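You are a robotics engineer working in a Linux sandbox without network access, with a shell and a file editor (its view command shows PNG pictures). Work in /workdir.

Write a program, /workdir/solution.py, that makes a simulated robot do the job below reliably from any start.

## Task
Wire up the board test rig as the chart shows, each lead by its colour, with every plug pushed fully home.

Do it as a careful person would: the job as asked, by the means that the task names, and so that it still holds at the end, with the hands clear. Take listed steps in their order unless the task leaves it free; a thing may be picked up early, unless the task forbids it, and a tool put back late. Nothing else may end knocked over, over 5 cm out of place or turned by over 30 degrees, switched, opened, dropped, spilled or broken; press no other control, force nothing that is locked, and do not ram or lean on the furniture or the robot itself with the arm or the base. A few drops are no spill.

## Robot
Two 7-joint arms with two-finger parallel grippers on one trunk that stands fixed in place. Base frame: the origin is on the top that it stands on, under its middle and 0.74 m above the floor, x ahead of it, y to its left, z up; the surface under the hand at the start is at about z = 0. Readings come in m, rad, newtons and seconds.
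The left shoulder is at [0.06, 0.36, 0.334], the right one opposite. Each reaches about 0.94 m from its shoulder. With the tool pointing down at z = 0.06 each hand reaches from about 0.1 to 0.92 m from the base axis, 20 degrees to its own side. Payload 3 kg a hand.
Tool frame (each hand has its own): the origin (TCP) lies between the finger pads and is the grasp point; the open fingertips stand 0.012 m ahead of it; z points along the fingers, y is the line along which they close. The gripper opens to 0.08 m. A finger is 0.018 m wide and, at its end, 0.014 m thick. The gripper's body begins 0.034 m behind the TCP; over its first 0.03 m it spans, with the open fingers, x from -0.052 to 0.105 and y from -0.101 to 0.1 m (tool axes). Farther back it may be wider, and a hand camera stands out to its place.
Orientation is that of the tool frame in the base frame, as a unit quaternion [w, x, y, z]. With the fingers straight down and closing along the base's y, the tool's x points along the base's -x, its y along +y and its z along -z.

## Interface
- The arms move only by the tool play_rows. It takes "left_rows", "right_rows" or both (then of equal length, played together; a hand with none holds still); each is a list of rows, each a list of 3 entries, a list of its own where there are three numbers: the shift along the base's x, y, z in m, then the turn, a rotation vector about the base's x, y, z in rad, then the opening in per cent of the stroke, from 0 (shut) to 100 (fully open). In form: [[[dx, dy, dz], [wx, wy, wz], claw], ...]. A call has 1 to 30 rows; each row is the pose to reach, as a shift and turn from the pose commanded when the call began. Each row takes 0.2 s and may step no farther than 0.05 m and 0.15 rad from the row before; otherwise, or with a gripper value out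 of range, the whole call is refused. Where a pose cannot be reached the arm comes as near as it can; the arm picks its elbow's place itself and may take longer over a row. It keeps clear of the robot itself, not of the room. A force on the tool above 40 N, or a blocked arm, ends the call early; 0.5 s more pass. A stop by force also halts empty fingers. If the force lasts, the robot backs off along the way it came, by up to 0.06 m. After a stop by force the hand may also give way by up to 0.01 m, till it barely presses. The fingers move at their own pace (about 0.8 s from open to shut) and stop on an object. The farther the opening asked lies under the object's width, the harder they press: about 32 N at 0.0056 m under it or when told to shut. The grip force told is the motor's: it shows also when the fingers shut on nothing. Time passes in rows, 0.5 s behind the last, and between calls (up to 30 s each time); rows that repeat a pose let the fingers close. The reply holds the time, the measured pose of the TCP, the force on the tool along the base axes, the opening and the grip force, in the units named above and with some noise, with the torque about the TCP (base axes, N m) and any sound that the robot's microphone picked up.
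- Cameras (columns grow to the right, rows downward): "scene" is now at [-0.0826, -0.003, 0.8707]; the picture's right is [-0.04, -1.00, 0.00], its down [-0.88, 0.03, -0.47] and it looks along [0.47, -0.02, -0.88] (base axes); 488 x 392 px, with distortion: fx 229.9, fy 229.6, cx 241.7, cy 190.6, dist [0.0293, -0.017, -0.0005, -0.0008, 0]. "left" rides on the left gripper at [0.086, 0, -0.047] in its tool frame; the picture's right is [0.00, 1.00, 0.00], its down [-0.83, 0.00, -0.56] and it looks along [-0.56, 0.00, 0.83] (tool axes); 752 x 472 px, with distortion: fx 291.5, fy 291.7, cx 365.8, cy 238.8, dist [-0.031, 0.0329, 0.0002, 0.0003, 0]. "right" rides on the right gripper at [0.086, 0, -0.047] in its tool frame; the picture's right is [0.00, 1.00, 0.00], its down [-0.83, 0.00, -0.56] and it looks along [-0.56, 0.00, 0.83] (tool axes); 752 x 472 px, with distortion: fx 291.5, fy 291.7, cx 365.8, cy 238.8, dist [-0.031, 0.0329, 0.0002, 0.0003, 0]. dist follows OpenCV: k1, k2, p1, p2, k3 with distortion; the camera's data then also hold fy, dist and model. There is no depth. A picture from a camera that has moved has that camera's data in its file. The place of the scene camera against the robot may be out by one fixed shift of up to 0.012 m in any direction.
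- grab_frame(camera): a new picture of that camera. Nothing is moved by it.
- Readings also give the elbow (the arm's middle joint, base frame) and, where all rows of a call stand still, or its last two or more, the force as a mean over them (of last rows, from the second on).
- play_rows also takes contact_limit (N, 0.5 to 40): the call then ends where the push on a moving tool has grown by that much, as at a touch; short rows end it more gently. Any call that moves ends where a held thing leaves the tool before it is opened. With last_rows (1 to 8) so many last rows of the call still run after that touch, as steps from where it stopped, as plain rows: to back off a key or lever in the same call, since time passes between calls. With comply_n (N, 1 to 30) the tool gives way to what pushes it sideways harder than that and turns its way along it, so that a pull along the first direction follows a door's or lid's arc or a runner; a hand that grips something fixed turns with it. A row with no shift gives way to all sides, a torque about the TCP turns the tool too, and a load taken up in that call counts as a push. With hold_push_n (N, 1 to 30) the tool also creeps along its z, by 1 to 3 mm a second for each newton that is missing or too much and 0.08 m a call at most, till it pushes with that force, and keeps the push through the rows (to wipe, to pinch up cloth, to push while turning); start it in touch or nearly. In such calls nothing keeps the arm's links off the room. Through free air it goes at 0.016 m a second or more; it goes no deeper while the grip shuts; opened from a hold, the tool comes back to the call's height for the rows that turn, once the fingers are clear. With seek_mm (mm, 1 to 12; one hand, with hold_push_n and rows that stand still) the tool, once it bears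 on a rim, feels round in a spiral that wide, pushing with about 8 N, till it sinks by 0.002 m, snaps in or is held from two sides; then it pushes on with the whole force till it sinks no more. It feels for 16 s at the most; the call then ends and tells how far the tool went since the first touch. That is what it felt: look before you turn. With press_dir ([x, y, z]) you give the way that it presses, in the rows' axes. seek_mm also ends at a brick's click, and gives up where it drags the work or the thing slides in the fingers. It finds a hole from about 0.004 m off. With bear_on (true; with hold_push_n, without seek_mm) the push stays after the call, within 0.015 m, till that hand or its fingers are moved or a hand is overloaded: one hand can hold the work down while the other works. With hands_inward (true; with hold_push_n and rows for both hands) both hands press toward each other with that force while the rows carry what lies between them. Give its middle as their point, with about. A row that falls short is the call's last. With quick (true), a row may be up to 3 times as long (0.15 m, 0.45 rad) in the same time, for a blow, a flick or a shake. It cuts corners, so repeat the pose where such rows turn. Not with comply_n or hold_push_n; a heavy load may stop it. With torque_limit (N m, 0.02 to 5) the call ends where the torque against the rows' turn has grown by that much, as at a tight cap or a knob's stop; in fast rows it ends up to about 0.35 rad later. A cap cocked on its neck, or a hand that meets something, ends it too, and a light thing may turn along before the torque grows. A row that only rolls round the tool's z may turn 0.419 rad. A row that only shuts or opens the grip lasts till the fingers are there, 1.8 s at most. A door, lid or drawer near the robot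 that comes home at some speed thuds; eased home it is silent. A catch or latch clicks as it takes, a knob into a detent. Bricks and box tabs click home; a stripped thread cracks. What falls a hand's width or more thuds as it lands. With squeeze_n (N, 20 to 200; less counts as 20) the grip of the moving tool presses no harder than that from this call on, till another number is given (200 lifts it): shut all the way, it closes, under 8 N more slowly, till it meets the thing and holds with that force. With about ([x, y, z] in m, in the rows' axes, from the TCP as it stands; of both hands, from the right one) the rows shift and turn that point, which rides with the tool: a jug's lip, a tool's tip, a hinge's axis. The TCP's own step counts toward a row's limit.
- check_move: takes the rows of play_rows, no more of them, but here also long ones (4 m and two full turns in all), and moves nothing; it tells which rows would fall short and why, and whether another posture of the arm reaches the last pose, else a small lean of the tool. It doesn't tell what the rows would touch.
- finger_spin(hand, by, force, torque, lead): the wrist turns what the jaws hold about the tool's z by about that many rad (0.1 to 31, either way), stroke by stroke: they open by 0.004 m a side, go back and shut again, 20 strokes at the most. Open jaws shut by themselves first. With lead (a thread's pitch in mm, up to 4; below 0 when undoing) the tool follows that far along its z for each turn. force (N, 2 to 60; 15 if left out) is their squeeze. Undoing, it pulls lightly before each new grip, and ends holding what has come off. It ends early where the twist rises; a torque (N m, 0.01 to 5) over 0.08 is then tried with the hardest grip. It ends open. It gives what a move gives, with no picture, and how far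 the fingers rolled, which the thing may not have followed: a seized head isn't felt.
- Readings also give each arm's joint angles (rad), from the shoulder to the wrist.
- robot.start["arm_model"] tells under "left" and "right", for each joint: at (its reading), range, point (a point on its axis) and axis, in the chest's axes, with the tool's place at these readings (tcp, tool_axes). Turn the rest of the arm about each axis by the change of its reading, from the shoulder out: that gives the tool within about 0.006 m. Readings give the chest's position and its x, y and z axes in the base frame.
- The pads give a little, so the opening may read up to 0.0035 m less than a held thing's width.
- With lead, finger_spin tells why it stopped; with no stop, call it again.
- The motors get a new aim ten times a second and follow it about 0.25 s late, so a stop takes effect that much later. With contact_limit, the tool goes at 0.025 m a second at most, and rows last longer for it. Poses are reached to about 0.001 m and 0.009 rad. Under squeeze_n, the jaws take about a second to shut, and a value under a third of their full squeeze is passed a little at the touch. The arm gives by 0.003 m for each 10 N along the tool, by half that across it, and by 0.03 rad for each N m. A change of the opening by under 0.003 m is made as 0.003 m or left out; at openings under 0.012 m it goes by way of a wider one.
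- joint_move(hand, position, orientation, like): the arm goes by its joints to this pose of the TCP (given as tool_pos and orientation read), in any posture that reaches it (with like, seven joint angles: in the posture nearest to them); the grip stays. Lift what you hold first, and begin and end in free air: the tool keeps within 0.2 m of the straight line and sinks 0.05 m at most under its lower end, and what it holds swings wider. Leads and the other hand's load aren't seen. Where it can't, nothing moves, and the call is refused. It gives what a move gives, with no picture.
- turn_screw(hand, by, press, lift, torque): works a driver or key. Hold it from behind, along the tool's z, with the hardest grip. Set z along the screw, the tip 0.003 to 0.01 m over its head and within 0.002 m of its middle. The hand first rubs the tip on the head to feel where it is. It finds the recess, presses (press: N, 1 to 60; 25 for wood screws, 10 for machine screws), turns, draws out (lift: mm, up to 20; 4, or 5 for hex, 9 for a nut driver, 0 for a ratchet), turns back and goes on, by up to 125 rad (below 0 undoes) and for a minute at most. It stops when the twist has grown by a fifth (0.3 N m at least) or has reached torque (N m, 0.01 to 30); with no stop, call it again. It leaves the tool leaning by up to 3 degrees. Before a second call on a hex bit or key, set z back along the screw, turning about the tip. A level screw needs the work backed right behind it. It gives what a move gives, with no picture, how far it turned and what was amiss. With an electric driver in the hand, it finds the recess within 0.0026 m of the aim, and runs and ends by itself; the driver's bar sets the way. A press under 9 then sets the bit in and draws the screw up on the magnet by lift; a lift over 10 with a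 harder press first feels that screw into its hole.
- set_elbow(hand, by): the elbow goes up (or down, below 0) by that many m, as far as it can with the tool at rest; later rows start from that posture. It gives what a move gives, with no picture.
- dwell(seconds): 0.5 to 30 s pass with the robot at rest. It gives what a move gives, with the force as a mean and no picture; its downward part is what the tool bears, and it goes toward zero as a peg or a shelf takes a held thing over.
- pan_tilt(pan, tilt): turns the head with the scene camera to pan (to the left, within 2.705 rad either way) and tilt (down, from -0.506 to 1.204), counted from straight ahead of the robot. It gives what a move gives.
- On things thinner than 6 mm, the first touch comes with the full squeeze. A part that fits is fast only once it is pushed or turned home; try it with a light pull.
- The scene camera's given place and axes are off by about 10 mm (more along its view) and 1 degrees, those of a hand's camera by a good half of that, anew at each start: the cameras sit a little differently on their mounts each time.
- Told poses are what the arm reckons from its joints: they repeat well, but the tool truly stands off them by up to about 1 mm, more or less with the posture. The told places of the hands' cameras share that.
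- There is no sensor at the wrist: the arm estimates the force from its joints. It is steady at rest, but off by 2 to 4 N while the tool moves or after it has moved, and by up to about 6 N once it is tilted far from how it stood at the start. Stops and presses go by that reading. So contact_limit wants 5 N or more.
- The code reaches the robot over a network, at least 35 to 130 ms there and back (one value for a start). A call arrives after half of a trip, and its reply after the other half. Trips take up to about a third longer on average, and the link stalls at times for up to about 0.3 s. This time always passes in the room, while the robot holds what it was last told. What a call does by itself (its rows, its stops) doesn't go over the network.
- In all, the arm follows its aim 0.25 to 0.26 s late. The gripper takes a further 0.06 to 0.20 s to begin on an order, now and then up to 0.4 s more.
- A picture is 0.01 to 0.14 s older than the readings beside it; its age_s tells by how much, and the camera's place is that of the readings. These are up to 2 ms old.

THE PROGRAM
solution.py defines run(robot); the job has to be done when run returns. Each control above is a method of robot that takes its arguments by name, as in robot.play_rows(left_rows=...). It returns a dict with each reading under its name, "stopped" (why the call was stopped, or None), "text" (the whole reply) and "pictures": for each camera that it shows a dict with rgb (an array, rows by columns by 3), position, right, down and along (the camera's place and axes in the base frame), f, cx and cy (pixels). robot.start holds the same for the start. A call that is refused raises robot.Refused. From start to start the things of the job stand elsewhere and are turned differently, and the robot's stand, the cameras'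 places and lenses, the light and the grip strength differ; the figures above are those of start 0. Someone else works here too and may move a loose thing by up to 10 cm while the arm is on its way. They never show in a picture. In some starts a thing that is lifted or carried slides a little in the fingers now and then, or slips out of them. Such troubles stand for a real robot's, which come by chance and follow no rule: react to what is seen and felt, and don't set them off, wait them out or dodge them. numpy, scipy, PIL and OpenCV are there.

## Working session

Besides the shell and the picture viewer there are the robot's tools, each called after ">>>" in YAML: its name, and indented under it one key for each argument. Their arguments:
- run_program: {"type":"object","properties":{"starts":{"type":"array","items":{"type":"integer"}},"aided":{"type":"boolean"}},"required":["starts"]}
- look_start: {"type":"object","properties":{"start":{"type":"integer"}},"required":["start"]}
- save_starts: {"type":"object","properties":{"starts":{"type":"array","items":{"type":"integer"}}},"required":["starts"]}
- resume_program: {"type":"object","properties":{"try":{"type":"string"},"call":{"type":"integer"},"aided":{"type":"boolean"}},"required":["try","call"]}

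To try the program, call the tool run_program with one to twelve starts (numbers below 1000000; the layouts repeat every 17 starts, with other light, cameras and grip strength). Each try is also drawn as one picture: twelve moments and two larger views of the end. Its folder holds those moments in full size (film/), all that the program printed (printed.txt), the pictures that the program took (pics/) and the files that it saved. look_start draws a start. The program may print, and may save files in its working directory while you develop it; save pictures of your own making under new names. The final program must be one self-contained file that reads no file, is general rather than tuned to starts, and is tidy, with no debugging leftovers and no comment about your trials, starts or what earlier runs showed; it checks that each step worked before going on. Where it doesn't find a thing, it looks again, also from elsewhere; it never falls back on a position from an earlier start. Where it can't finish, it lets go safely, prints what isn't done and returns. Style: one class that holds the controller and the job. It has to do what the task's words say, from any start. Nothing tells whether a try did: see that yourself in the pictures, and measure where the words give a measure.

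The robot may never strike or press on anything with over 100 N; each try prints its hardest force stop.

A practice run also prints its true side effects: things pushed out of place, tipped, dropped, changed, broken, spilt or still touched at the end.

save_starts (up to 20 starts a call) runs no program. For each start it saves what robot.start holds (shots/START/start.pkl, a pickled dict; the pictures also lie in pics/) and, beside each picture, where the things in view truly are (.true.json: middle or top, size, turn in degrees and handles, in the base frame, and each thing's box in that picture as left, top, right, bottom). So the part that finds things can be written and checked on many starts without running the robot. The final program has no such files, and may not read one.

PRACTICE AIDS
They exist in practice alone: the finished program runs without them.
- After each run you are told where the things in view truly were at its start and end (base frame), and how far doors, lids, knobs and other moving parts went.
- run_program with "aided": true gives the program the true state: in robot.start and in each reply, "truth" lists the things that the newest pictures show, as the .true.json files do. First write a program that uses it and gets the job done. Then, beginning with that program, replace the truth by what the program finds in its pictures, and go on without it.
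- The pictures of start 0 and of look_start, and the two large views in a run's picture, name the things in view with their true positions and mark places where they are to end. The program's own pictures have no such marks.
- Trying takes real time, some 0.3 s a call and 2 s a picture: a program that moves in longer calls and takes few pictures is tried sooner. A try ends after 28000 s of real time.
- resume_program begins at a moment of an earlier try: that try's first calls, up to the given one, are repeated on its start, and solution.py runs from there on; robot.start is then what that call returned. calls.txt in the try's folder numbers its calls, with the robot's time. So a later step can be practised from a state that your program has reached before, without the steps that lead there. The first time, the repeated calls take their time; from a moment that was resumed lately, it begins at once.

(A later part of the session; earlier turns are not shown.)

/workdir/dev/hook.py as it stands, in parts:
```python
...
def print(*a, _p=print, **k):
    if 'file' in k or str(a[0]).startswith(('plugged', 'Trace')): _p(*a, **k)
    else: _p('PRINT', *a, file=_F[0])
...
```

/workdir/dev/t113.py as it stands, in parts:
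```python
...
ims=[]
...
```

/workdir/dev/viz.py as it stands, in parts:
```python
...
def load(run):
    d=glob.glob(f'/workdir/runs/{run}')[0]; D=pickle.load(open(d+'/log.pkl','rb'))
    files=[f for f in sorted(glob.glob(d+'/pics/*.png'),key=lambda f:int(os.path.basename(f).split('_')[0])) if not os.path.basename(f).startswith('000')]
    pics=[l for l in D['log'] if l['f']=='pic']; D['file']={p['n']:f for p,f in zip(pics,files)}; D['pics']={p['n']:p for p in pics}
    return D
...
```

>>> run_program:
  starts: [292,293,294,295,296,297,298,299,300,301,302,303]

```text
start 292: the program ran to its end; ended at 1406 s after 729 calls; force stops 0; side effects: none; picture: runs/057_start292/film.png
truly, at the start (base frame, m): black rig lead middle [0.291, 0.241, 0.003]; black test plug middle [0.393, 0.304, 0.006], turned -69.0 degrees; black test plug middle [0.408, 0.265, 0.006], turned -69.0 degrees; red rig lead middle [0.233, 0.141, 0.003]; red test plug middle [0.349, 0.173, 0.006], turned -85.0 degrees; red test plug middle [0.352, 0.131, 0.006], turned -85.0 degrees; green rig lead middle [0.263, 0.017, 0.003]; green test plug middle [0.36, 0.084, 0.006], turned -69.0 degrees; green test plug middle [0.382, 0.047, 0.007], turned -62.0 degrees; yellow rig lead middle [0.321, -0.014, 0.003]; yellow test plug middle [0.438, -0.043, 0.006], turned -113.0 degrees; yellow test plug middle [0.42, -0.081, 0.006], turned -111.0 degrees; white rig lead middle [0.232, -0.077, 0.002]; white test plug middle [0.344, -0.108, 0.005], turned -111.0 degrees; white test plug middle [0.328, -0.146, 0.005], turned -118.0 degrees; blue rig lead middle [0.328, -0.327, 0.003]
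truly, at the end (base frame, m): black rig lead middle [0.384, 0.128, 0.031]; black test plug middle [0.458, 0.239, 0.04], turned -90.0 degrees; black test plug middle [0.458, 0.018, 0.04], turned -104.0 degrees; red rig lead middle [0.354, 0.245, 0.021]; red test plug middle [0.458, 0.183, 0.04], turned -90.0 degrees; red test plug middle [0.458, 0.311, 0.04], turned -90.0 degrees; green rig lead middle [0.356, -0.121, 0.021]; green test plug middle [0.458, -0.185, 0.04], turned -90.0 degrees; green test plug middle [0.458, -0.054, 0.04], turned -90.0 degrees; yellow rig lead middle [0.348, 0.064, 0.026]; yellow test plug middle [0.458, 0.111, 0.04], turned 90.0 degrees; yellow test plug middle [0.458, 0.054, 0.04], turned 90.0 degrees; white rig lead middle [0.348, -0.174, 0.02]; white test plug middle [0.455, -0.09, 0.04], turned -89.0 degrees; white test plug middle [0.455, -0.257, 0.04], turned -90.0 degrees; blue rig lead middle [0.364, -0.062, 0.031]
Trouble: the plug does not snap home

start 293: the program ran to its end; ended at 1331 s after 706 calls; force stops 0; side effects: none; picture: runs/057_start293/film.png
truly, at the start (base frame, m): black rig lead middle [0.249, 0.271, 0.003]; black test plug middle [0.357, 0.323, 0.006], turned -74.0 degrees; black test plug middle [0.368, 0.283, 0.006], turned -74.0 degrees; red rig lead middle [0.161, 0.125, 0.003]; red test plug middle [0.277, 0.158, 0.006], turned -84.0 degrees; red test plug middle [0.281, 0.116, 0.006], turned -84.0 degrees; green rig lead middle [0.245, 0.064, 0.003]; green test plug middle [0.357, 0.105, 0.006], turned -80.0 degrees; green test plug middle [0.364, 0.063, 0.006], turned -80.0 degrees; yellow rig lead middle [0.255, -0.012, 0.002]; yellow test plug middle [0.37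, -0.006, 0.006], turned -87.0 degrees; yellow test plug middle [0.372, -0.048, 0.006], turned -87.0 degrees; white rig lead middle [0.18, -0.08, 0.002]; white test plug middle [0.293, -0.049, 0.005], turned -85.0 degrees; white test plug middle [0.297, -0.091, 0.005], turned -85.0 degrees; blue rig lead middle [0.286, -0.261, 0.003]
truly, at the end (base frame, m): black rig lead middle [0.307, 0.183, 0.032]; black test plug middle [0.408, 0.068, 0.04], turned -90.0 degrees; black test plug middle [0.408, 0.289, 0.04], turned 175.0 degrees; red rig lead middle [0.304, 0.296, 0.021]; red test plug middle [0.408, 0.233, 0.04], turned -90.0 degrees; red test plug middle [0.408, 0.361, 0.04], turned -90.0 degrees; green rig lead middle [0.306, -0.069, 0.021]; green test plug middle [0.408, -0.135, 0.04], turned -90.0 degrees; green test plug middle [0.408, -0.004, 0.04], turned -90.0 degrees; yellow rig lead middle [0.294, 0.137, 0.018]; yellow test plug middle [0.408, 0.161, 0.04], turned -90.0 degrees; yellow test plug middle [0.408, 0.104, 0.04], turned -90.0 degrees; white rig lead middle [0.301, -0.118, 0.018]; white test plug middle [0.405, -0.04, 0.04], turned -90.0 degrees; white test plug middle [0.405, -0.206, 0.04], turned -92.0 degrees; blue rig lead middle [0.305, -0.033, 0.025]

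start 294: the program ran to its end; ended at 1160 s after 620 calls; force stops 0; side effects: none; picture: runs/057_start294/film.png
truly, at the start (base frame, m): black rig lead middle [0.28, 0.311, 0.003]; black test plug middle [0.395, 0.278, 0.006], turned -116.0 degrees; black test plug middle [0.377, 0.24, 0.006], turned -116.0 degrees; red rig lead middle [0.218, 0.153, 0.003]; red test plug middle [0.338, 0.141, 0.006], turned -86.0 degrees; green rig lead middle [0.305, 0.1, 0.002]; yellow rig lead middle [0.317, -0.01, 0.003]; white rig lead middle [0.309, -0.129, 0.002]; white test plug middle [0.427, -0.134, 0.005], turned -102.0 degrees; white test plug middle [0.418, -0.175, 0.005], turned -102.0 degrees; blue rig lead middle [0.264, -0.314, 0.003]; blue test plug middle [0.373, -0.263, 0.006], turned -75.0 degrees; blue test plug middle [0.383, -0.304, 0.006], turned -75.0 degrees
truly, at the end (base frame, m): black rig lead middle [0.385, 0.127, 0.03]; black test plug middle [0.458, 0.239, 0.04], turned -90.0 degrees; red rig lead middle [0.354, 0.245, 0.021]; red test plug middle [0.458, 0.183, 0.04], turned -90.0 degrees; red test plug middle [0.458, 0.311, 0.04], turned -90.0 degrees; green rig lead middle [0.36, -0.128, 0.025]; green test plug middle [0.458, -0.185, 0.04], turned -82.0 degrees; yellow rig lead middle [0.342, 0.086, 0.02]; yellow test plug middle [0.458, 0.111, 0.04], turned -90.0 degrees; white rig lead middle [0.351, -0.174, 0.019]; white test plug middle [0.455, -0.09, 0.04], turned -89.0 degrees; white test plug middle [0.455, -0.257, 0.04], turned -90.0 degrees; blue rig lead middle [0.359, -0.073, 0.029]

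start 295: the program ran to its end; ended at 1861 s after 903 calls; force stops 1, the hardest at 40 N; side effects: none; picture: runs/057_start295/film.png
truly, at the start (base frame, m): black rig lead middle [0.25, 0.238, 0.003]; black test plug middle [0.346, 0.309, 0.006], turned -62.0 degrees; black test plug middle [0.364, 0.272, 0.006], turned -68.0 degrees; red rig lead middle [0.24, 0.177, 0.004]; red test plug middle [0.36, 0.179, 0.006], turned -98.0 degrees; red test plug middle [0.354, 0.138, 0.006], turned -99.0 degrees; green rig lead middle [0.26, 0.057, 0.003]; green test plug middle [0.372, 0.097, 0.006], turned -80.0 degrees; green test plug middle [0.379, 0.055, 0.006], turned -80.0 degrees; yellow rig lead middle [0.281, -0.091, 0.004]; yellow test plug middle [0.393, -0.044, 0.006], turned -81.0 degrees; yellow test plug middle [0.401, -0.085, 0.006], turned -77.0 degrees; white rig lead middle [0.27, -0.099, 0.004]; white test plug middle [0.379, -0.144, 0.005], turned -126.0 degrees; white test plug middle [0.355, -0.179, 0.005], turned -119.0 degrees; blue rig lead middle [0.312, -0.27, 0.003]
truly, at the end (base frame, m): black rig lead middle [0.385, 0.127, 0.028]; black test plug middle [0.458, 0.239, 0.04], turned -90.0 degrees; black test plug middle [0.458, 0.018, 0.04], turned 13.0 degrees; red rig lead middle [0.354, 0.245, 0.021]; red test plug middle [0.458, 0.183, 0.04], turned -90.0 degrees; red test plug middle [0.458, 0.311, 0.04], turned -90.0 degrees; green rig lead middle [0.357, -0.119, 0.019]; green test plug middle [0.458, -0.185, 0.04], turned -90.0 degrees; green test plug middle [0.458, -0.054, 0.04], turned -90.0 degrees; yellow rig lead middle [0.379, 0.028, 0.017]; yellow test plug middle [0.458, 0.111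, 0.04], turned -90.0 degrees; yellow test plug middle [0.458, 0.054, 0.04], turned -180.0 degrees; white rig lead middle [0.395, -0.186, 0.02]; white test plug middle [0.455, -0.091, 0.04], turned -88.0 degrees; white test plug middle [0.455, -0.257, 0.04], turned 90.0 degrees; blue rig lead middle [0.361, -0.073, 0.025]
Trouble: the lead has left the fingers
Trouble: stopped in row 5 (right hand): the force on the tool passed its limit at 40 N (the readings are from after the stop); the commanded pose is now the measured one
Trouble: the plug is not between the fingers
Trouble: the plug is not between the fingers

start 296: the program ran to its end; ended at 3273 s after 1730 calls; force stops 3, the hardest at 52 N; side effects: none; picture: runs/057_start296/film.png
truly, at the start (base frame, m): black rig lead middle [0.26, 0.248, 0.003]; black test plug middle [0.362, 0.311, 0.006], turned -68.0 degrees; black test plug middle [0.377, 0.272, 0.006], turned -68.0 degrees; red rig lead middle [0.32, 0.111, 0.003]; red test plug middle [0.429, 0.163, 0.006], turned -75.0 degrees; red test plug middle [0.438, 0.122, 0.006], turned -73.0 degrees; green rig lead middle [0.237, 0.076, 0.003]; green test plug middle [0.35, 0.046, 0.006], turned -117.0 degrees; green test plug middle [0.34, 0.013, 0.006], turned -110.0 degrees; yellow rig lead middle [0.281, -0.106, 0.003]; yellow test plug middle [0.38, -0.037, 0.006], turned -63.0 degrees; yellow test plug middle [0.396, -0.076, 0.006], turned -71.0 degrees; white rig lead middle [0.25, -0.171, 0.003]; white test plug middle [0.354, -0.142, 0.005], turned -86.0 degrees; white test plug middle [0.374, -0.175, 0.005], turned -85.0 degrees; blue rig lead middle [0.294, -0.288, 0.003]
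truly, at the end (base frame, m): black rig lead middle [0.398, 0.127, 0.029]; black test plug middle [0.458, 0.018, 0.04], turned -90.0 degrees; red rig lead middle [0.414, 0.193, 0.021]; green rig lead middle [0.357, -0.12, 0.021]; green test plug middle [0.458, -0.185, 0.04], turned -90.0 degrees; green test plug middle [0.458, -0.054, 0.04], turned -90.0 degrees; yellow rig lead middle [0.351, 0.057, 0.025]; yellow test plug middle [0.458, 0.054, 0.04], turned 65.0 degrees; white rig lead middle [0.349, -0.171, 0.02]; white test plug middle [0.455, -0.09, 0.04], turned -90.0 degrees; white test plug middle [0.455, -0.257, 0.04], turned -90.0 degrees; blue rig lead middle [0.359, -0.079, 0.028]; blue test plug middle [0.458, -0.018, 0.04], turned -91.0 degrees; blue test plug middle [0.458, -0.149, 0.04], turned -90.0 degrees
Trouble: the cable is not between the fingers
Trouble: the cable is not between the fingers
Trouble: stopped (left hand): the force on the tool passed its limit at 48 N (the readings are from after the stop); the commanded pose is now the measured one
Trouble: stopped (left hand): the force on the tool passed its limit at 47 N (the readings are from after the stop); the commanded pose is now the measured one
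Trouble: stopped (left hand): the force on the tool passed its limit at 52 N (the readings are from after the stop); the commanded pose is now the measured one
Trouble with the red lead: no loose plug was found
Trouble: the plug is not between the fingers
Trouble with the red lead: a plug lies where no hand can take it
Trouble with the red lead: a plug lies where no hand can take it
Trouble with the red lead: a plug lies where no hand can take it
Trouble with the red lead: a plug lies where no hand can take it
Trouble with the red lead: a plug lies where no hand can take it
Trouble: something lies under the hand
Trouble with the red lead: a plug lies where no hand can take it
Trouble with the red lead: a plug lies where no hand can take it
Trouble: something lies under the hand
Trouble: something lies under the hand
Trouble: something lies under the hand
Trouble: the plug is not between the fingers
Trouble: the plug is not between the fingers
Trouble: the pin does not enter the socket
Trouble: something lies under the hand
Trouble: something lies under the hand
Trouble with the red lead: its plug cannot be brought home
Not done: the red lead is not in the socket supply +.

start 297: the program ran to its end; ended at 1189 s after 600 calls; force stops 0; side effects: none; picture: runs/057_start297/film.png
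truly, at the start (base frame, m): black rig lead middle [0.278, 0.129, 0.003]; black test plug middle [0.387, 0.179, 0.006], turned -75.0 degrees; black test plug middle [0.398, 0.138, 0.006], turned -75.0 degrees; red rig lead middle [0.224, -0.027, 0.003]; red test plug middle [0.312, 0.055, 0.006], turned -57.0 degrees; red test plug middle [0.335, 0.019, 0.006], turned -57.0 degrees; green rig lead middle [0.303, -0.063, 0.003]; green test plug middle [0.418, -0.028, 0.006], turned -83.0 degrees; green test plug middle [0.423, -0.07, 0.006], turned -83.0 degrees; yellow rig lead middle [0.237, -0.124, 0.003]; yellow test plug middle [0.352, -0.09, 0.006], turned -84.0 degrees; yellow test plug middle [0.357, -0.132, 0.006], turned -84.0 degrees; white rig lead middle [0.274, -0.265, 0.002]; white test plug middle [0.391, -0.273, 0.005], turned -104.0 degrees; white test plug middle [0.381, -0.314, 0.005], turned -104.0 degrees; blue rig lead middle [0.35, -0.423, 0.003]
truly, at the end (base frame, m): black rig lead middle [0.385, 0.027, 0.029]; black test plug middle [0.458, 0.139, 0.04], turned -89.0 degrees; red rig lead middle [0.354, 0.145, 0.021]; red test plug middle [0.458, 0.083, 0.04], turned -90.0 degrees; red test plug middle [0.458, 0.211, 0.04], turned -90.0 degrees; green rig lead middle [0.356, -0.219, 0.021]; yellow rig lead middle [0.346, -0.019, 0.021]; yellow test plug middle [0.458, 0.011, 0.04], turned -90.0 degrees; white rig lead middle [0.349, -0.263, 0.019]; white test plug middle [0.455, -0.19, 0.04], turned -90.0 degrees; white test plug middle [0.455, -0.356, 0.04], turned -93.0 degrees; blue rig lead middle [0.36, -0.175, 0.029]
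Trouble: something lies under the hand

start 298: the program ran to its end; ended at 1434 s after 743 calls; force stops 0; side effects: none; picture: runs/057_start298/film.png
truly, at the start (base frame, m): black rig lead middle [0.303, 0.312, 0.005]; black test plug middle [0.421, 0.334, 0.006], turned -65.0 degrees; red rig lead middle [0.326, 0.29, 0.003]; red test plug middle [0.444, 0.262, 0.006], turned -113.0 degrees; red test plug middle [0.426, 0.224, 0.006], turned -111.0 degrees; green rig lead middle [0.24, 0.143, 0.003]; green test plug middle [0.352, 0.186, 0.006], turned -79.0 degrees; yellow rig lead middle [0.243, 0.013, 0.004]; yellow test plug middle [0.34, 0.086, 0.006], turned -62.0 degrees; yellow test plug middle [0.346, 0.063, 0.006], turned -55.0 degrees; white rig lead middle [0.261, -0.019, 0.003]; white test plug middle [0.38, -0.009, 0.005], turned -95.0 degrees; white test plug middle [0.371, -0.05, 0.005], turned -91.0 degrees; blue rig lead middle [0.309, -0.126, 0.003]; blue test plug middle [0.428, -0.141, 0.006], turned -107.0 degrees; blue test plug middle [0.416, -0.181, 0.006], turned -107.0 degrees
truly, at the end (base frame, m): black rig lead middle [0.391, 0.236, 0.03]; black test plug middle [0.458, 0.339, 0.04], turned -90.0 degrees; red rig lead middle [0.371, 0.319, 0.021]; red test plug middle [0.458, 0.283, 0.04], turned -90.0 degrees; red test plug middle [0.458, 0.411, 0.04], turned -90.0 degrees; green rig lead middle [0.356, -0.019, 0.021]; yellow rig lead middle [0.351, 0.168, 0.018]; yellow test plug middle [0.458, 0.211, 0.04], turned 90.0 degrees; white rig lead middle [0.349, -0.073, 0.02]; white test plug middle [0.455, 0.01, 0.04], turned -90.0 degrees; white test plug middle [0.455, -0.157, 0.04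], turned -90.0 degrees; blue rig lead middle [0.358, 0.021, 0.027]
Trouble: the plug does not snap home

start 299: the program ran to its end; ended at 1175 s after 639 calls; force stops 0; side effects: none; picture: runs/057_start299/film.png
truly, at the start (base frame, m): black rig lead middle [0.299, 0.286, 0.003]; black test plug middle [0.418, 0.297, 0.006], turned -95.0 degrees; black test plug middle [0.415, 0.255, 0.006], turned -95.0 degrees; red rig lead middle [0.185, 0.041, 0.003]; red test plug middle [0.304, 0.058, 0.006], turned -92.0 degrees; red test plug middle [0.302, 0.016, 0.006], turned -92.0 degrees; green rig lead middle [0.305, 0.112, 0.003]; green test plug middle [0.425, 0.107, 0.006], turned -102.0 degrees; green test plug middle [0.416, 0.066, 0.006], turned -102.0 degrees; yellow rig lead middle [0.248, -0.02, 0.002]; yellow test plug middle [0.369, -0.037, 0.006], turned -119.0 degrees; yellow test plug middle [0.349, -0.074, 0.006], turned -119.0 degrees; white rig lead middle [0.235, -0.141, 0.002]; white test plug middle [0.352, -0.135, 0.005], turned -97.0 degrees; white test plug middle [0.347, -0.177, 0.005], turned -97.0 degrees; blue rig lead middle [0.274, -0.33, 0.003]
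truly, at the end (base frame, m): black rig lead middle [0.367, 0.132, 0.025]; black test plug middle [0.458, 0.018, 0.04], turned -90.0 degrees; black test plug middle [0.458, 0.239, 0.04], turned -2.0 degrees; red rig lead middle [0.354, 0.246, 0.021]; red test plug middle [0.458, 0.183, 0.04], turned -90.0 degrees; red test plug middle [0.458, 0.311, 0.04], turned -90.0 degrees; green rig lead middle [0.347, -0.115, 0.017]; green test plug middle [0.458, -0.054, 0.04], turned -90.0 degrees; green test plug middle [0.458, -0.185, 0.04], turned -90.0 degrees; yellow rig lead middle [0.346, 0.079, 0.022]; yellow test plug middle [0.458, 0.054, 0.04], turned -90.0 degrees; yellow test plug middle [0.458, 0.111, 0.04], turned -90.0 degrees; white rig lead middle [0.349, -0.171, 0.018]; white test plug middle [0.455, -0.09, 0.04], turned -90.0 degrees; white test plug middle [0.455, -0.257, 0.04], turned -90.0 degrees; blue rig lead middle [0.357, -0.081, 0.027]
Trouble: the plug does not snap home

start 300: the program ran to its end; ended at 1147 s after 614 calls; force stops 0; side effects: none; picture: runs/057_start300/film.png
truly, at the start (base frame, m): black rig lead middle [0.255, 0.273, 0.003]; black test plug middle [0.367, 0.316, 0.006], turned -79.0 degrees; black test plug middle [0.375, 0.274, 0.006], turned -79.0 degrees; red rig lead middle [0.267, 0.149, 0.003]; red test plug middle [0.377, 0.199, 0.006], turned -75.0 degrees; red test plug middle [0.387, 0.159, 0.006], turned -75.0 degrees; green rig lead middle [0.287, 0.015, 0.003]; green test plug middle [0.406, 0.031, 0.006], turned -72.0 degrees; yellow rig lead middle [0.312, -0.099, 0.005]; yellow test plug middle [0.411, -0.031, 0.006], turned -68.0 degrees; white rig lead middle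 [0.312, -0.145, 0.003]; white test plug middle [0.427, -0.176, 0.005], turned -113.0 degrees; white test plug middle [0.405, -0.212, 0.005], turned -111.0 degrees; blue rig lead middle [0.254, -0.263, 0.003]
truly, at the end (base frame, m): black rig lead middle [0.383, 0.128, 0.033]; black test plug middle [0.458, 0.239, 0.04], turned -90.0 degrees; red rig lead middle [0.355, 0.246, 0.021]; red test plug middle [0.458, 0.183, 0.04], turned -90.0 degrees; red test plug middle [0.458, 0.311, 0.04], turned -90.0 degrees; green rig lead middle [0.356, -0.12, 0.022]; yellow rig lead middle [0.346, 0.104, 0.028]; yellow test plug middle [0.458, 0.054, 0.04], turned -90.0 degrees; yellow test plug middle [0.458, 0.111, 0.04], turned 83.0 degrees; white rig lead middle [0.35, -0.17, 0.025]; white test plug middle [0.455, -0.09, 0.04], turned -90.0 degrees; white test plug middle [0.455, -0.257, 0.04], turned -90.0 degrees; blue rig lead middle [0.354, -0.086, 0.024]
Trouble: something lies under the hand

start 301: the program ran to its end; ended at 1295 s after 658 calls; force stops 0; side effects: none; picture: runs/057_start301/film.png
truly, at the start (base frame, m): black rig lead middle [0.3, 0.433, 0.003]; black test plug middle [0.409, 0.382, 0.006], turned -125.0 degrees; black test plug middle [0.384, 0.347, 0.006], turned -125.0 degrees; red rig lead middle [0.317, 0.249, 0.003]; red test plug middle [0.433, 0.282, 0.006], turned -84.0 degrees; red test plug middle [0.437, 0.241, 0.006], turned -84.0 degrees; green rig lead middle [0.282, 0.104, 0.004]; green test plug middle [0.391, 0.156, 0.006], turned -76.0 degrees; green test plug middle [0.401, 0.115, 0.006], turned -76.0 degrees; yellow rig lead middle [0.308, 0.087, 0.004]; yellow test plug middle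 [0.421, 0.045, 0.006], turned -120.0 degrees; yellow test plug middle [0.399, 0.009, 0.006], turned -118.0 degrees; white rig lead middle [0.274, -0.064, 0.003]; white test plug middle [0.389, -0.031, 0.005], turned -90.0 degrees; white test plug middle [0.388, -0.081, 0.005], turned -81.0 degrees; blue rig lead middle [0.301, -0.081, 0.004]
truly, at the end (base frame, m): black rig lead middle [0.392, 0.225, 0.026]; black test plug middle [0.458, 0.339, 0.04], turned -90.0 degrees; black test plug middle [0.458, 0.118, 0.04], turned -90.0 degrees; red rig lead middle [0.354, 0.346, 0.021]; red test plug middle [0.458, 0.283, 0.04], turned -90.0 degrees; red test plug middle [0.458, 0.411, 0.04], turned -90.0 degrees; green rig lead middle [0.361, -0.014, 0.028]; green test plug middle [0.458, 0.046, 0.04], turned 168.0 degrees; green test plug middle [0.458, -0.085, 0.04], turned -90.0 degrees; yellow rig lead middle [0.346, 0.18, 0.021]; yellow test plug middle [0.458, 0.154, 0.04], turned -90.0 degrees; yellow test plug middle [0.458, 0.211, 0.04], turned -90.0 degrees; white rig lead middle [0.349, -0.07, 0.018]; white test plug middle [0.455, 0.01, 0.04], turned -89.0 degrees; white test plug middle [0.455, -0.157, 0.04], turned -91.0 degrees; blue rig lead middle [0.346, 0.018, 0.018]

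start 302: the program ran to its end; ended at 1166 s after 617 calls; force stops 0; side effects: none; picture: runs/057_start302/film.png
truly, at the start (base frame, m): black rig lead middle [0.257, 0.333, 0.003]; black test plug middle [0.375, 0.313, 0.006], turned -110.0 degrees; black test plug middle [0.36, 0.273, 0.006], turned -110.0 degrees; red rig lead middle [0.247, 0.13, 0.003]; red test plug middle [0.355, 0.183, 0.006], turned -74.0 degrees; red test plug middle [0.367, 0.143, 0.006], turned -74.0 degrees; green rig lead middle [0.304, 0.063, 0.003]; green test plug middle [0.423, 0.073, 0.006], turned -95.0 degrees; green test plug middle [0.419, 0.031, 0.006], turned -95.0 degrees; yellow rig lead middle [0.249, -0.004, 0.003]; yellow test plug middle [0.366, -0.035, 0.006], turned -115.0 degrees; yellow test plug middle [0.348, -0.073, 0.006], turned -115.0 degrees; white rig lead middle [0.326, -0.114, 0.002]; white test plug middle [0.441, -0.134, 0.005], turned -110.0 degrees; white test plug middle [0.427, -0.173, 0.005], turned -110.0 degrees; blue rig lead middle [0.254, -0.33, 0.003]
truly, at the end (base frame, m): black rig lead middle [0.385, 0.128, 0.029]; black test plug middle [0.458, 0.239, 0.04], turned -90.0 degrees; black test plug middle [0.458, 0.018, 0.04], turned 89.0 degrees; red rig lead middle [0.354, 0.245, 0.021]; red test plug middle [0.458, 0.183, 0.04], turned -90.0 degrees; red test plug middle [0.458, 0.311, 0.04], turned -90.0 degrees; green rig lead middle [0.367, -0.113, 0.023]; green test plug middle [0.458, -0.054, 0.04], turned -90.0 degrees; green test plug middle [0.458, -0.185, 0.04], turned -90.0 degrees; yellow rig lead middle [0.346, 0.081, 0.02]; yellow test plug middle [0.458, 0.054, 0.04], turned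 -90.0 degrees; yellow test plug middle [0.458, 0.111, 0.04], turned -90.0 degrees; white rig lead middle [0.351, -0.162, 0.018]; white test plug middle [0.455, -0.09, 0.04], turned -90.0 degrees; white test plug middle [0.455, -0.257, 0.04], turned -91.0 degrees; blue rig lead middle [0.36, -0.092, 0.029]
Trouble: the plug does not snap home
Trouble: the plug is no longer where it was seen

start 303: the program ran to its end; ended at 1448 s after 766 calls; force stops 0; side effects: none; picture: runs/057_start303/film.png
truly, at the start (base frame, m): black rig lead middle [0.176, 0.088, 0.003]; black test plug middle [0.262, 0.172, 0.006], turned -57.0 degrees; black test plug middle [0.286, 0.137, 0.006], turned -56.0 degrees; red rig lead middle [0.265, 0.017, 0.004]; red test plug middle [0.37, 0.074, 0.006], turned -75.0 degrees; red test plug middle [0.385, 0.035, 0.006], turned -70.0 degrees; green rig lead middle [0.199, 0.016, 0.005]; green test plug middle [0.311, -0.027, 0.006], turned -121.0 degrees; green test plug middle [0.289, -0.062, 0.006], turned -126.0 degrees; yellow rig lead middle [0.248, -0.075, 0.003]; yellow test plug middle [0.362, -0.112, 0.006], turned -118.0 degrees; white rig lead middle [0.216, -0.19, 0.002]; white test plug middle [0.333, -0.203, 0.005], turned -106.0 degrees; white test plug middle [0.321, -0.243, 0.005], turned -106.0 degrees; blue rig lead middle [0.247, -0.311, 0.003]; blue test plug middle [0.368, -0.315, 0.006], turned -102.0 degrees
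truly, at the end (base frame, m): black rig lead middle [0.326, 0.027, 0.025]; black test plug middle [0.408, -0.082, 0.04], turned 90.0 degrees; red rig lead middle [0.307, 0.147, 0.022]; red test plug middle [0.408, 0.083, 0.04], turned -90.0 degrees; green rig lead middle [0.297, -0.219, 0.018]; green test plug middle [0.408, -0.154, 0.04], turned -90.0 degrees; green test plug middle [0.408, -0.285, 0.04], turned -90.0 degrees; yellow rig lead middle [0.296, -0.022, 0.02]; yellow test plug middle [0.408, -0.046, 0.04], turned -90.0 degrees; yellow test plug middle [0.408, 0.011, 0.04], turned -90.0 degrees; white rig lead middle [0.298, -0.274, 0.019]; white test plug middle [0.405, -0.191, 0.04], turned -88.0 degrees; white test plug middle [0.405, -0.357, 0.04], turned -91.0 degrees; blue rig lead middle [0.31, -0.177, 0.026]; blue test plug middle [0.408, -0.118, 0.04], turned -90.0 degrees; blue test plug middle [0.408, -0.249, 0.04], turned -91.0 degrees
Trouble: the plug does not seem to be home in supply -
```

```bash
cd /workdir; cat dev/endpics.py; ls runs/057_start296 runs/057_start296/film; ls runs/057_start296/pics | wc -l; head -5 runs/057_start296/calls.txt; grep -n "passed its limit" runs/057_start296/calls.txt runs/057_start295/calls.txt | cut -c1-250
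```

```text
import sys,glob,json,cv2,numpy as np
rows=[]
for r in sys.argv[1:]:
    P=sorted(glob.glob(f'/workdir/runs/{r}/pics/*.png'),key=lambda p:int(p.split('/')[-1].split('_')[0]))
    P=[p for p in P if 'scene' not in p and 'mark' not in p][-14:]
    ys=[json.load(open(p[:-4]+'.json'))['position'][1] for p in P]
    o=np.argsort(ys); top=max(ys[-12:]); pick=[P[int(np.argmin([abs(y-t) for y in ys]))] for t in (top-0.46,top-0.30,top-0.12)]
    ims=[]
    for p in pick:
        im=cv2.imread(p)[110:370,120:630]; im=np.clip(im*(125/np.median(im)),0,255).astype(np.uint8); ims.append(im)
    row=np.hstack(ims); cv2.putText(row,r,(5,20),0,.7,(255,0,255),2); rows.append(row)
cv2.imwrite('/tmp/m.png',np.vstack(rows))
runs/057_start296:
calls.txt
film
film.png
pics
printed.txt
solution.py

runs/057_start296/film:
00_0s.png
01_74s.png
02_129s.png
03_275s.png
04_558s.png
05_854s.png
06_1053s.png
07_1441s.png
08_1967s.png
09_2558s.png
10_2841s.png
11_3273s.png
502
1 2.8 s play_rows
2 5.2 s joint_move
3 9.5 s joint_move
4 13.0 s play_rows
5 15.5 s joint_move
```

View /workdir/runs/057_start296/film.png

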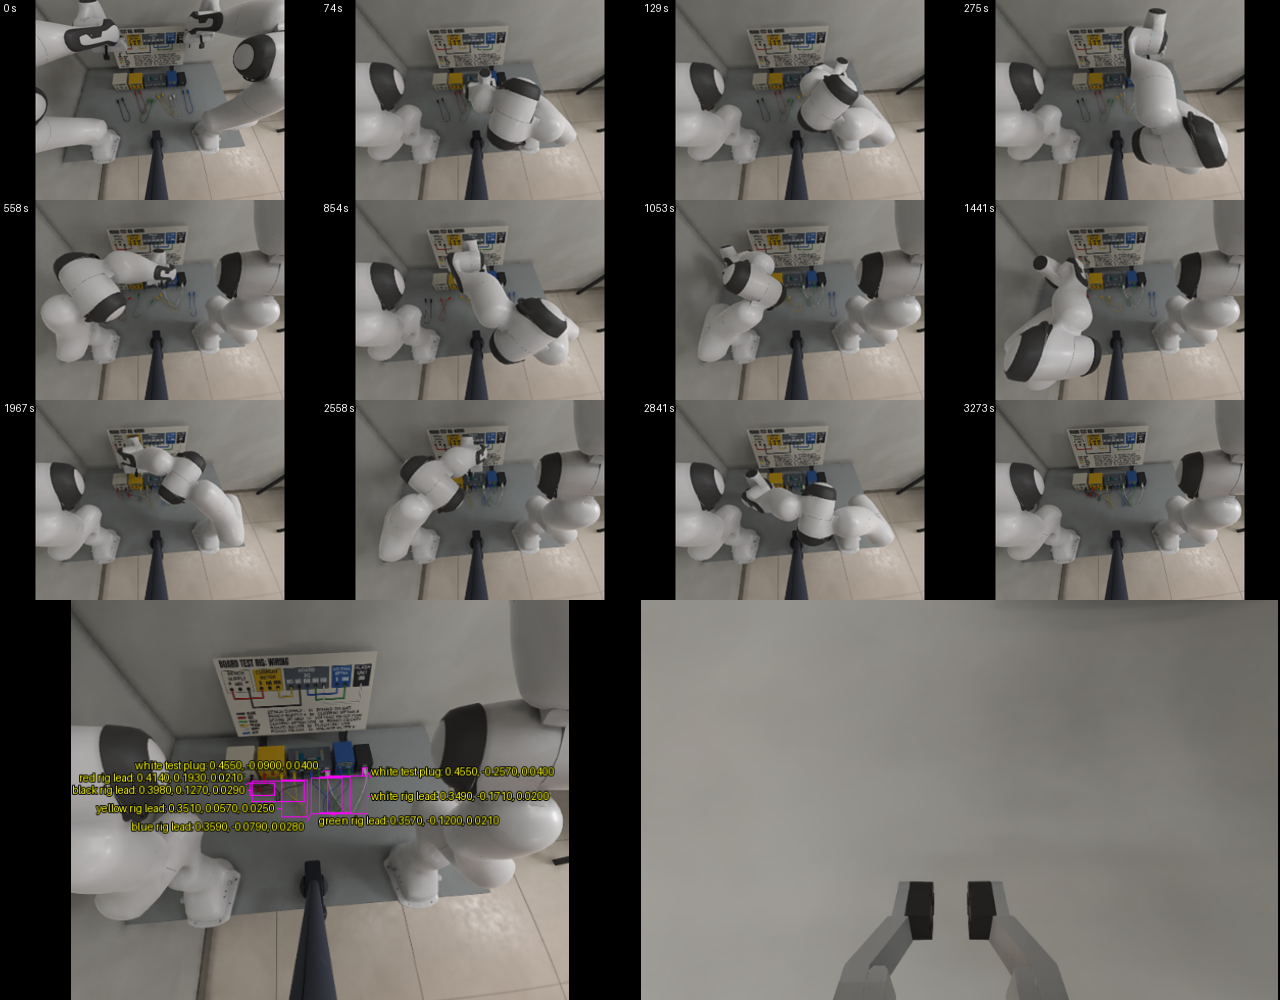

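```bash
cd /workdir; cat dev/m4.py; cat runs/057_start296/printed.txt | head -30 | cut -c1-150; python3 - <<'E'
import glob,json
r='/workdir/runs/057_start296'
t={int(l.split()[0]):float(l.split()[1]) for l in open(r+'/calls.txt') if l[0].isdigit()}
P=sorted(glob.glob(r+'/pics/*.png'),key=lambda p:int(p.split('/')[-1].split('_')[0]))
print(json.load(open(P[50][:-4]+'.json')).keys())
s=''
for p in P:
    n=int(p.split('/')[-1].split('_')[0]); j=json.load(open(p[:-4]+'.json'))
    if 850<t.get(n-4,0)<1750: s+='%d%s t%.0f %s | '%(n,p.split('_')[-1][0],t.get(n-4,0),[round(v*1000) for v in j['position']])
print(s)
E
```

```text
import sys,glob,re
from PIL import Image
g=sorted(glob.glob('/workdir/runs/%s/pics/*.png'%sys.argv[1]),key=lambda f:int(re.search(r'/(\d+)_[a-z]+\.png',f).group(1)))
g=[g[int(k)] for k in sys.argv[2:]]
W=Image.new('RGB',(752*2,472*((len(g)+1)//2)))
for k,f in enumerate(g): W.paste(Image.open(f),(752*(k%2),472*(k//2)))
W.save('/tmp/m.png'); print([f[-14:] for f in g])
Trouble: the cable is not between the fingers
Trouble: the cable is not between the fingers
Trouble: stopped (left hand): the force on the tool passed its limit at 48 N (the readings are from after the stop); the commanded pose is now the mea
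Trouble: stopped (left hand): the force on the tool passed its limit at 47 N (the readings are from after the stop); the commanded pose is now the mea
Trouble: stopped (left hand): the force on the tool passed its limit at 52 N (the readings are from after the stop); the commanded pose is now the mea
Trouble with the red lead: no loose plug was found
Trouble: the plug is not between the fingers
Trouble with the red lead: a plug lies where no hand can take it
Trouble with the red lead: a plug lies where no hand can take it
Trouble with the red lead: a plug lies where no hand can take it
Trouble with the red lead: a plug lies where no hand can take it
Trouble with the red lead: a plug lies where no hand can take it
Trouble: something lies under the hand
Trouble with the red lead: a plug lies where no hand can take it
Trouble with the red lead: a plug lies where no hand can take it
Trouble: something lies under the hand
Trouble: something lies under the hand
Trouble: something lies under the hand
Trouble: the plug is not between the fingers
Trouble: the plug is not between the fingers
Trouble: the pin does not enter the socket
Trouble: something lies under the hand
Trouble: something lies under the hand
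Trouble with the red lead: its plug cannot be brought home
Not done: the red lead is not in the socket supply +.
dict_keys(['position', 'right', 'down', 'along', 'f', 'cx', 'cy', 'fy', 'dist', 'model', 'age_s'])
425r t877 [330, 140, 224] | 428r t883 [224, 89, 83] | 442r t905 [328, -167, 99] | 444r t908 [328, -203, 99] | 457r t936 [281, -190, 313] | 461r t950 [281, 190, 314] | 467l t965 [378, 246, 224] | 472l t980 [272, 248, 65] | 484l t1000 [325, 293, 85] | 500l t1026 [380, 208, 225] | 509l t1039 [381, 208, 224] | 511l t1043 [380, 196, 224] | 519l t1057 [381, 189, 224] | 521l t1058 [300, 232, 314] | 523l t1063 [381, 278, 225] | 530l t1075 [300, 231, 314] | 532l t1080 [382, 320, 224] | 540l t1092 [301, 232, 314] | 542l t1097 [381, 239, 225] | 546l t1105 [300, 232, 314] | 552r t1115 [298, -268, 314] | 554r t1119 [372, -318, 224] | 556r t1122 [372, -178, 224] | 558r t1125 [372, -39, 224] | 560r t1130 [371, 101, 224] | 566l t1140 [371, 241, 224] | 569l t1145 [371, 381, 224] | 572l t1161 [211, 332, 314] | 575l t1165 [211, 102, 314] | 579l t1170 [210, -138, 315] | 587r t1181 [208, -367, 314] | 592r t1192 [311, 200, 313] | 599l t1202 [441, 311, 225] | 628l t1244 [440, -54, 224] | 630l t1248 [440, -90, 224] | 633l t1254 [439, -186, 224] | 640r t1268 [442, -257, 223] | 644r t1275 [440, 183, 223] | 651l t1289 [441, 213, 225] | 653l t1292 [441, 152, 224] | 655l t1296 [441, 310, 224] | 657l t1299 [441, 340, 225] | 659l t1302 [441, 281, 224] | 661l t1309 [381, 284, 224] | 666l t1322 [316, 262, 64] | 680l t1347 [326, 329, 79] | 694l t1376 [381, 242, 224] | 696l t1378 [310, 200, 314] | 698l t1381 [441, 310, 224] | 748l t1474 [441, 182, 224] | 750l t1475 [441, 212, 224] | 752l t1480 [441, 152, 224] | 754l t1487 [380, 230, 224] | 758l t1498 [310, 118, 69] | 773l t1530 [325, 293, 85] | 790l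 t1555 [381, 208, 224] | 792l t1569 [280, 189, 314] | 795l t1574 [280, -191, 314] | 798l t1580 [311, 62, 315] | 800l t1581 [381, 75, 225] | 806l t1593 [302, 85, 107] | 858l t1678 [280, 190, 314] | 861l t1688 [280, -190, 314] | 864l t1693 [378, 60, 224] | 867l t1698 [301, 8, 84] | 880l t1721 [327, 94, 103] | 893l t1745 [381, 38, 224] | 
```

```bash
cd /workdir; cat > dev/mn.py <<'E'
import sys,glob,cv2,numpy as np
r=sys.argv[1]; ims=[]
for n in sys.argv[2:]:
    p=glob.glob(f'/workdir/runs/{r}/pics/{int(n):03d}_*.png')[0]
    im=cv2.imread(p); im=np.clip(im*(125/np.median(im)),0,255).astype(np.uint8); im=cv2.resize(im[60:472,76:676],(500,343),interpolation=cv2.INTER_AREA)
    cv2.putText(im,n,(5,20),0,.7,(255,0,255),2); ims.append(im)
while len(ims)%3: ims.append(ims[0]*0)
cv2.imwrite('/tmp/m.png',np.vstack([np.hstack(ims[k:k+3]) for k in range(0,len(ims),3)]))
E
python3 dev/mn.py 057_start296 467 472 484 500 509 511 519 521 523 542 599 661; sed -n 494,535p runs/057_start296/calls.txt | tr '\n' ';'
```

```text
494 1021.9 s joint_move;495 1024.9 s joint_move;496 1025.9 s joint_move;497 1027.1 s joint_move;498 1027.2 s grab_frame;499 1030.8 s joint_move;500 1030.8 s grab_frame;501 1033.2 s joint_move;502 1033.2 s grab_frame;503 1036.4 s joint_move;504 1036.5 s grab_frame;505 1038.8 s joint_move;506 1038.8 s grab_frame;507 1043.0 s joint_move;508 1044.8 s joint_move;509 1047.0 s joint_move;510 1048.1 s joint_move;511 1050.0 s joint_move;512 1050.0 s grab_frame;513 1053.4 s joint_move;514 1053.5 s grab_frame;515 1057.2 s joint_move;516 1058.3 s joint_move;517 1058.3 s grab_frame;518 1061.9 s joint_move;519 1062.9 s joint_move;520 1063.0 s grab_frame;521 1066.6 s joint_move;522 1067.8 s joint_move;523 1069.1 s joint_move;524 1069.2 s grab_frame;525 1073.6 s joint_move;526 1075.3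 s joint_move;527 1077.7 s joint_move;528 1080.0 s joint_move;529 1081.0 s joint_move;530 1082.5 s joint_move;531 1083.4 s joint_move;532 1083.4 s grab_frame;533 1087.6 s joint_move;534 1089.0 s joint_move;535 1090.8 s joint_move;
```

View /tmp/m.png

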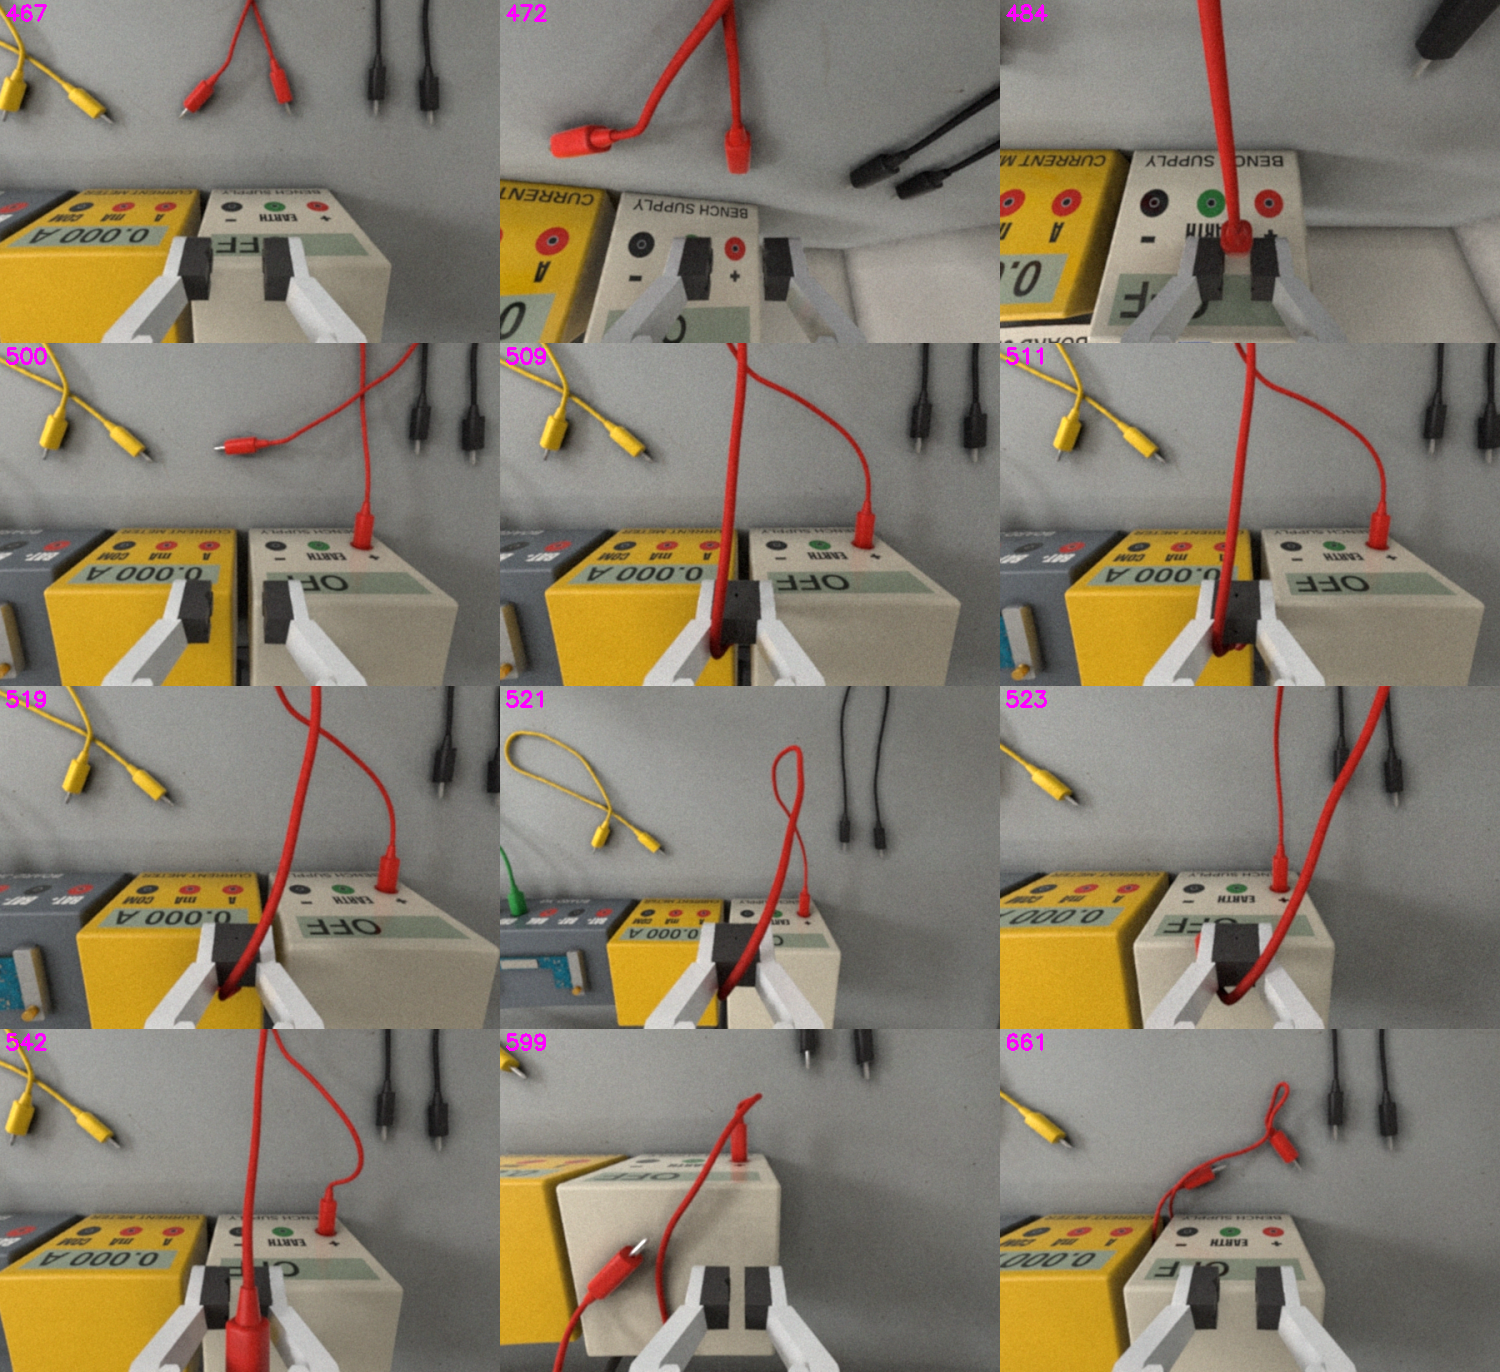

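```bash
cd /workdir; sed -n 455,498p runs/057_start296/calls.txt | tr '\n' ';'; echo; ls runs/057_start296/pics | grep png | sort -n | awk -F_ '$1>455 && $1<530' | tr '\n' ' '; python3 dev/endpics.py 057_start{292,293,294,295,297,298,299,300,301,302,303}; python3 -c "
import cv2; im=cv2.imread('/tmp/m.png'); print(im.shape); cv2.imwrite('/tmp/m1.png',im[:260*6]); cv2.imwrite('/tmp/m2.png',im[260*6:])"; grep -c "cable is not between" runs/0[45]*/notes.txt runs/0[45]*/printed.txt | grep -v ":0"
```

```text
455 947.6 s joint_move;456 947.7 s grab_frame;457 949.8 s joint_move;458 949.9 s grab_frame;459 953.8 s joint_move;460 955.3 s play_rows;461 956.3 s play_rows;462 959.5 s play_rows;463 965.4 s play_rows;464 975.6 s play_rows;465 977.4 s joint_move;466 977.5 s grab_frame;467 980.2 s joint_move;468 980.3 s grab_frame;469 984.1 s joint_move;470 984.1 s grab_frame;471 987.3 s joint_move;472 988.2 s play_rows;473 989.4 s play_rows;474 990.8 s play_rows;475 992.1 s joint_move;476 992.9 s joint_move;477 993.0 s grab_frame;478 997.0 s joint_move;479 997.0 s grab_frame;480 1000.4 s joint_move;481 1001.4 s play_rows;482 1002.7 s play_rows;483 1004.1 s play_rows;484 1005.5 s joint_move;485 1006.4 s joint_move;486 1006.4 s grab_frame;487 1010.3 s joint_move;488 1010.4 s grab_frame;489 1013.5 s joint_move;490 1015.0 s joint_move;491 1016.0 s joint_move;492 1016.0 s grab_frame;493 1020.2 s joint_move;494 1021.9 s joint_move;495 1024.9 s joint_move;496 1025.9 s joint_move;497 1027.1 s joint_move;498 1027.2 s grab_frame;
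457_right.png 461_right.png 467_left.png 472_left.png 484_left.png 500_left.png 509_left.png 511_left.png 519_left.png 521_left.png 523_left.png (2860, 1530, 3)
runs/041_start151/notes.txt:2
runs/041_start159/notes.txt:2
runs/057_start296/printed.txt:2
```

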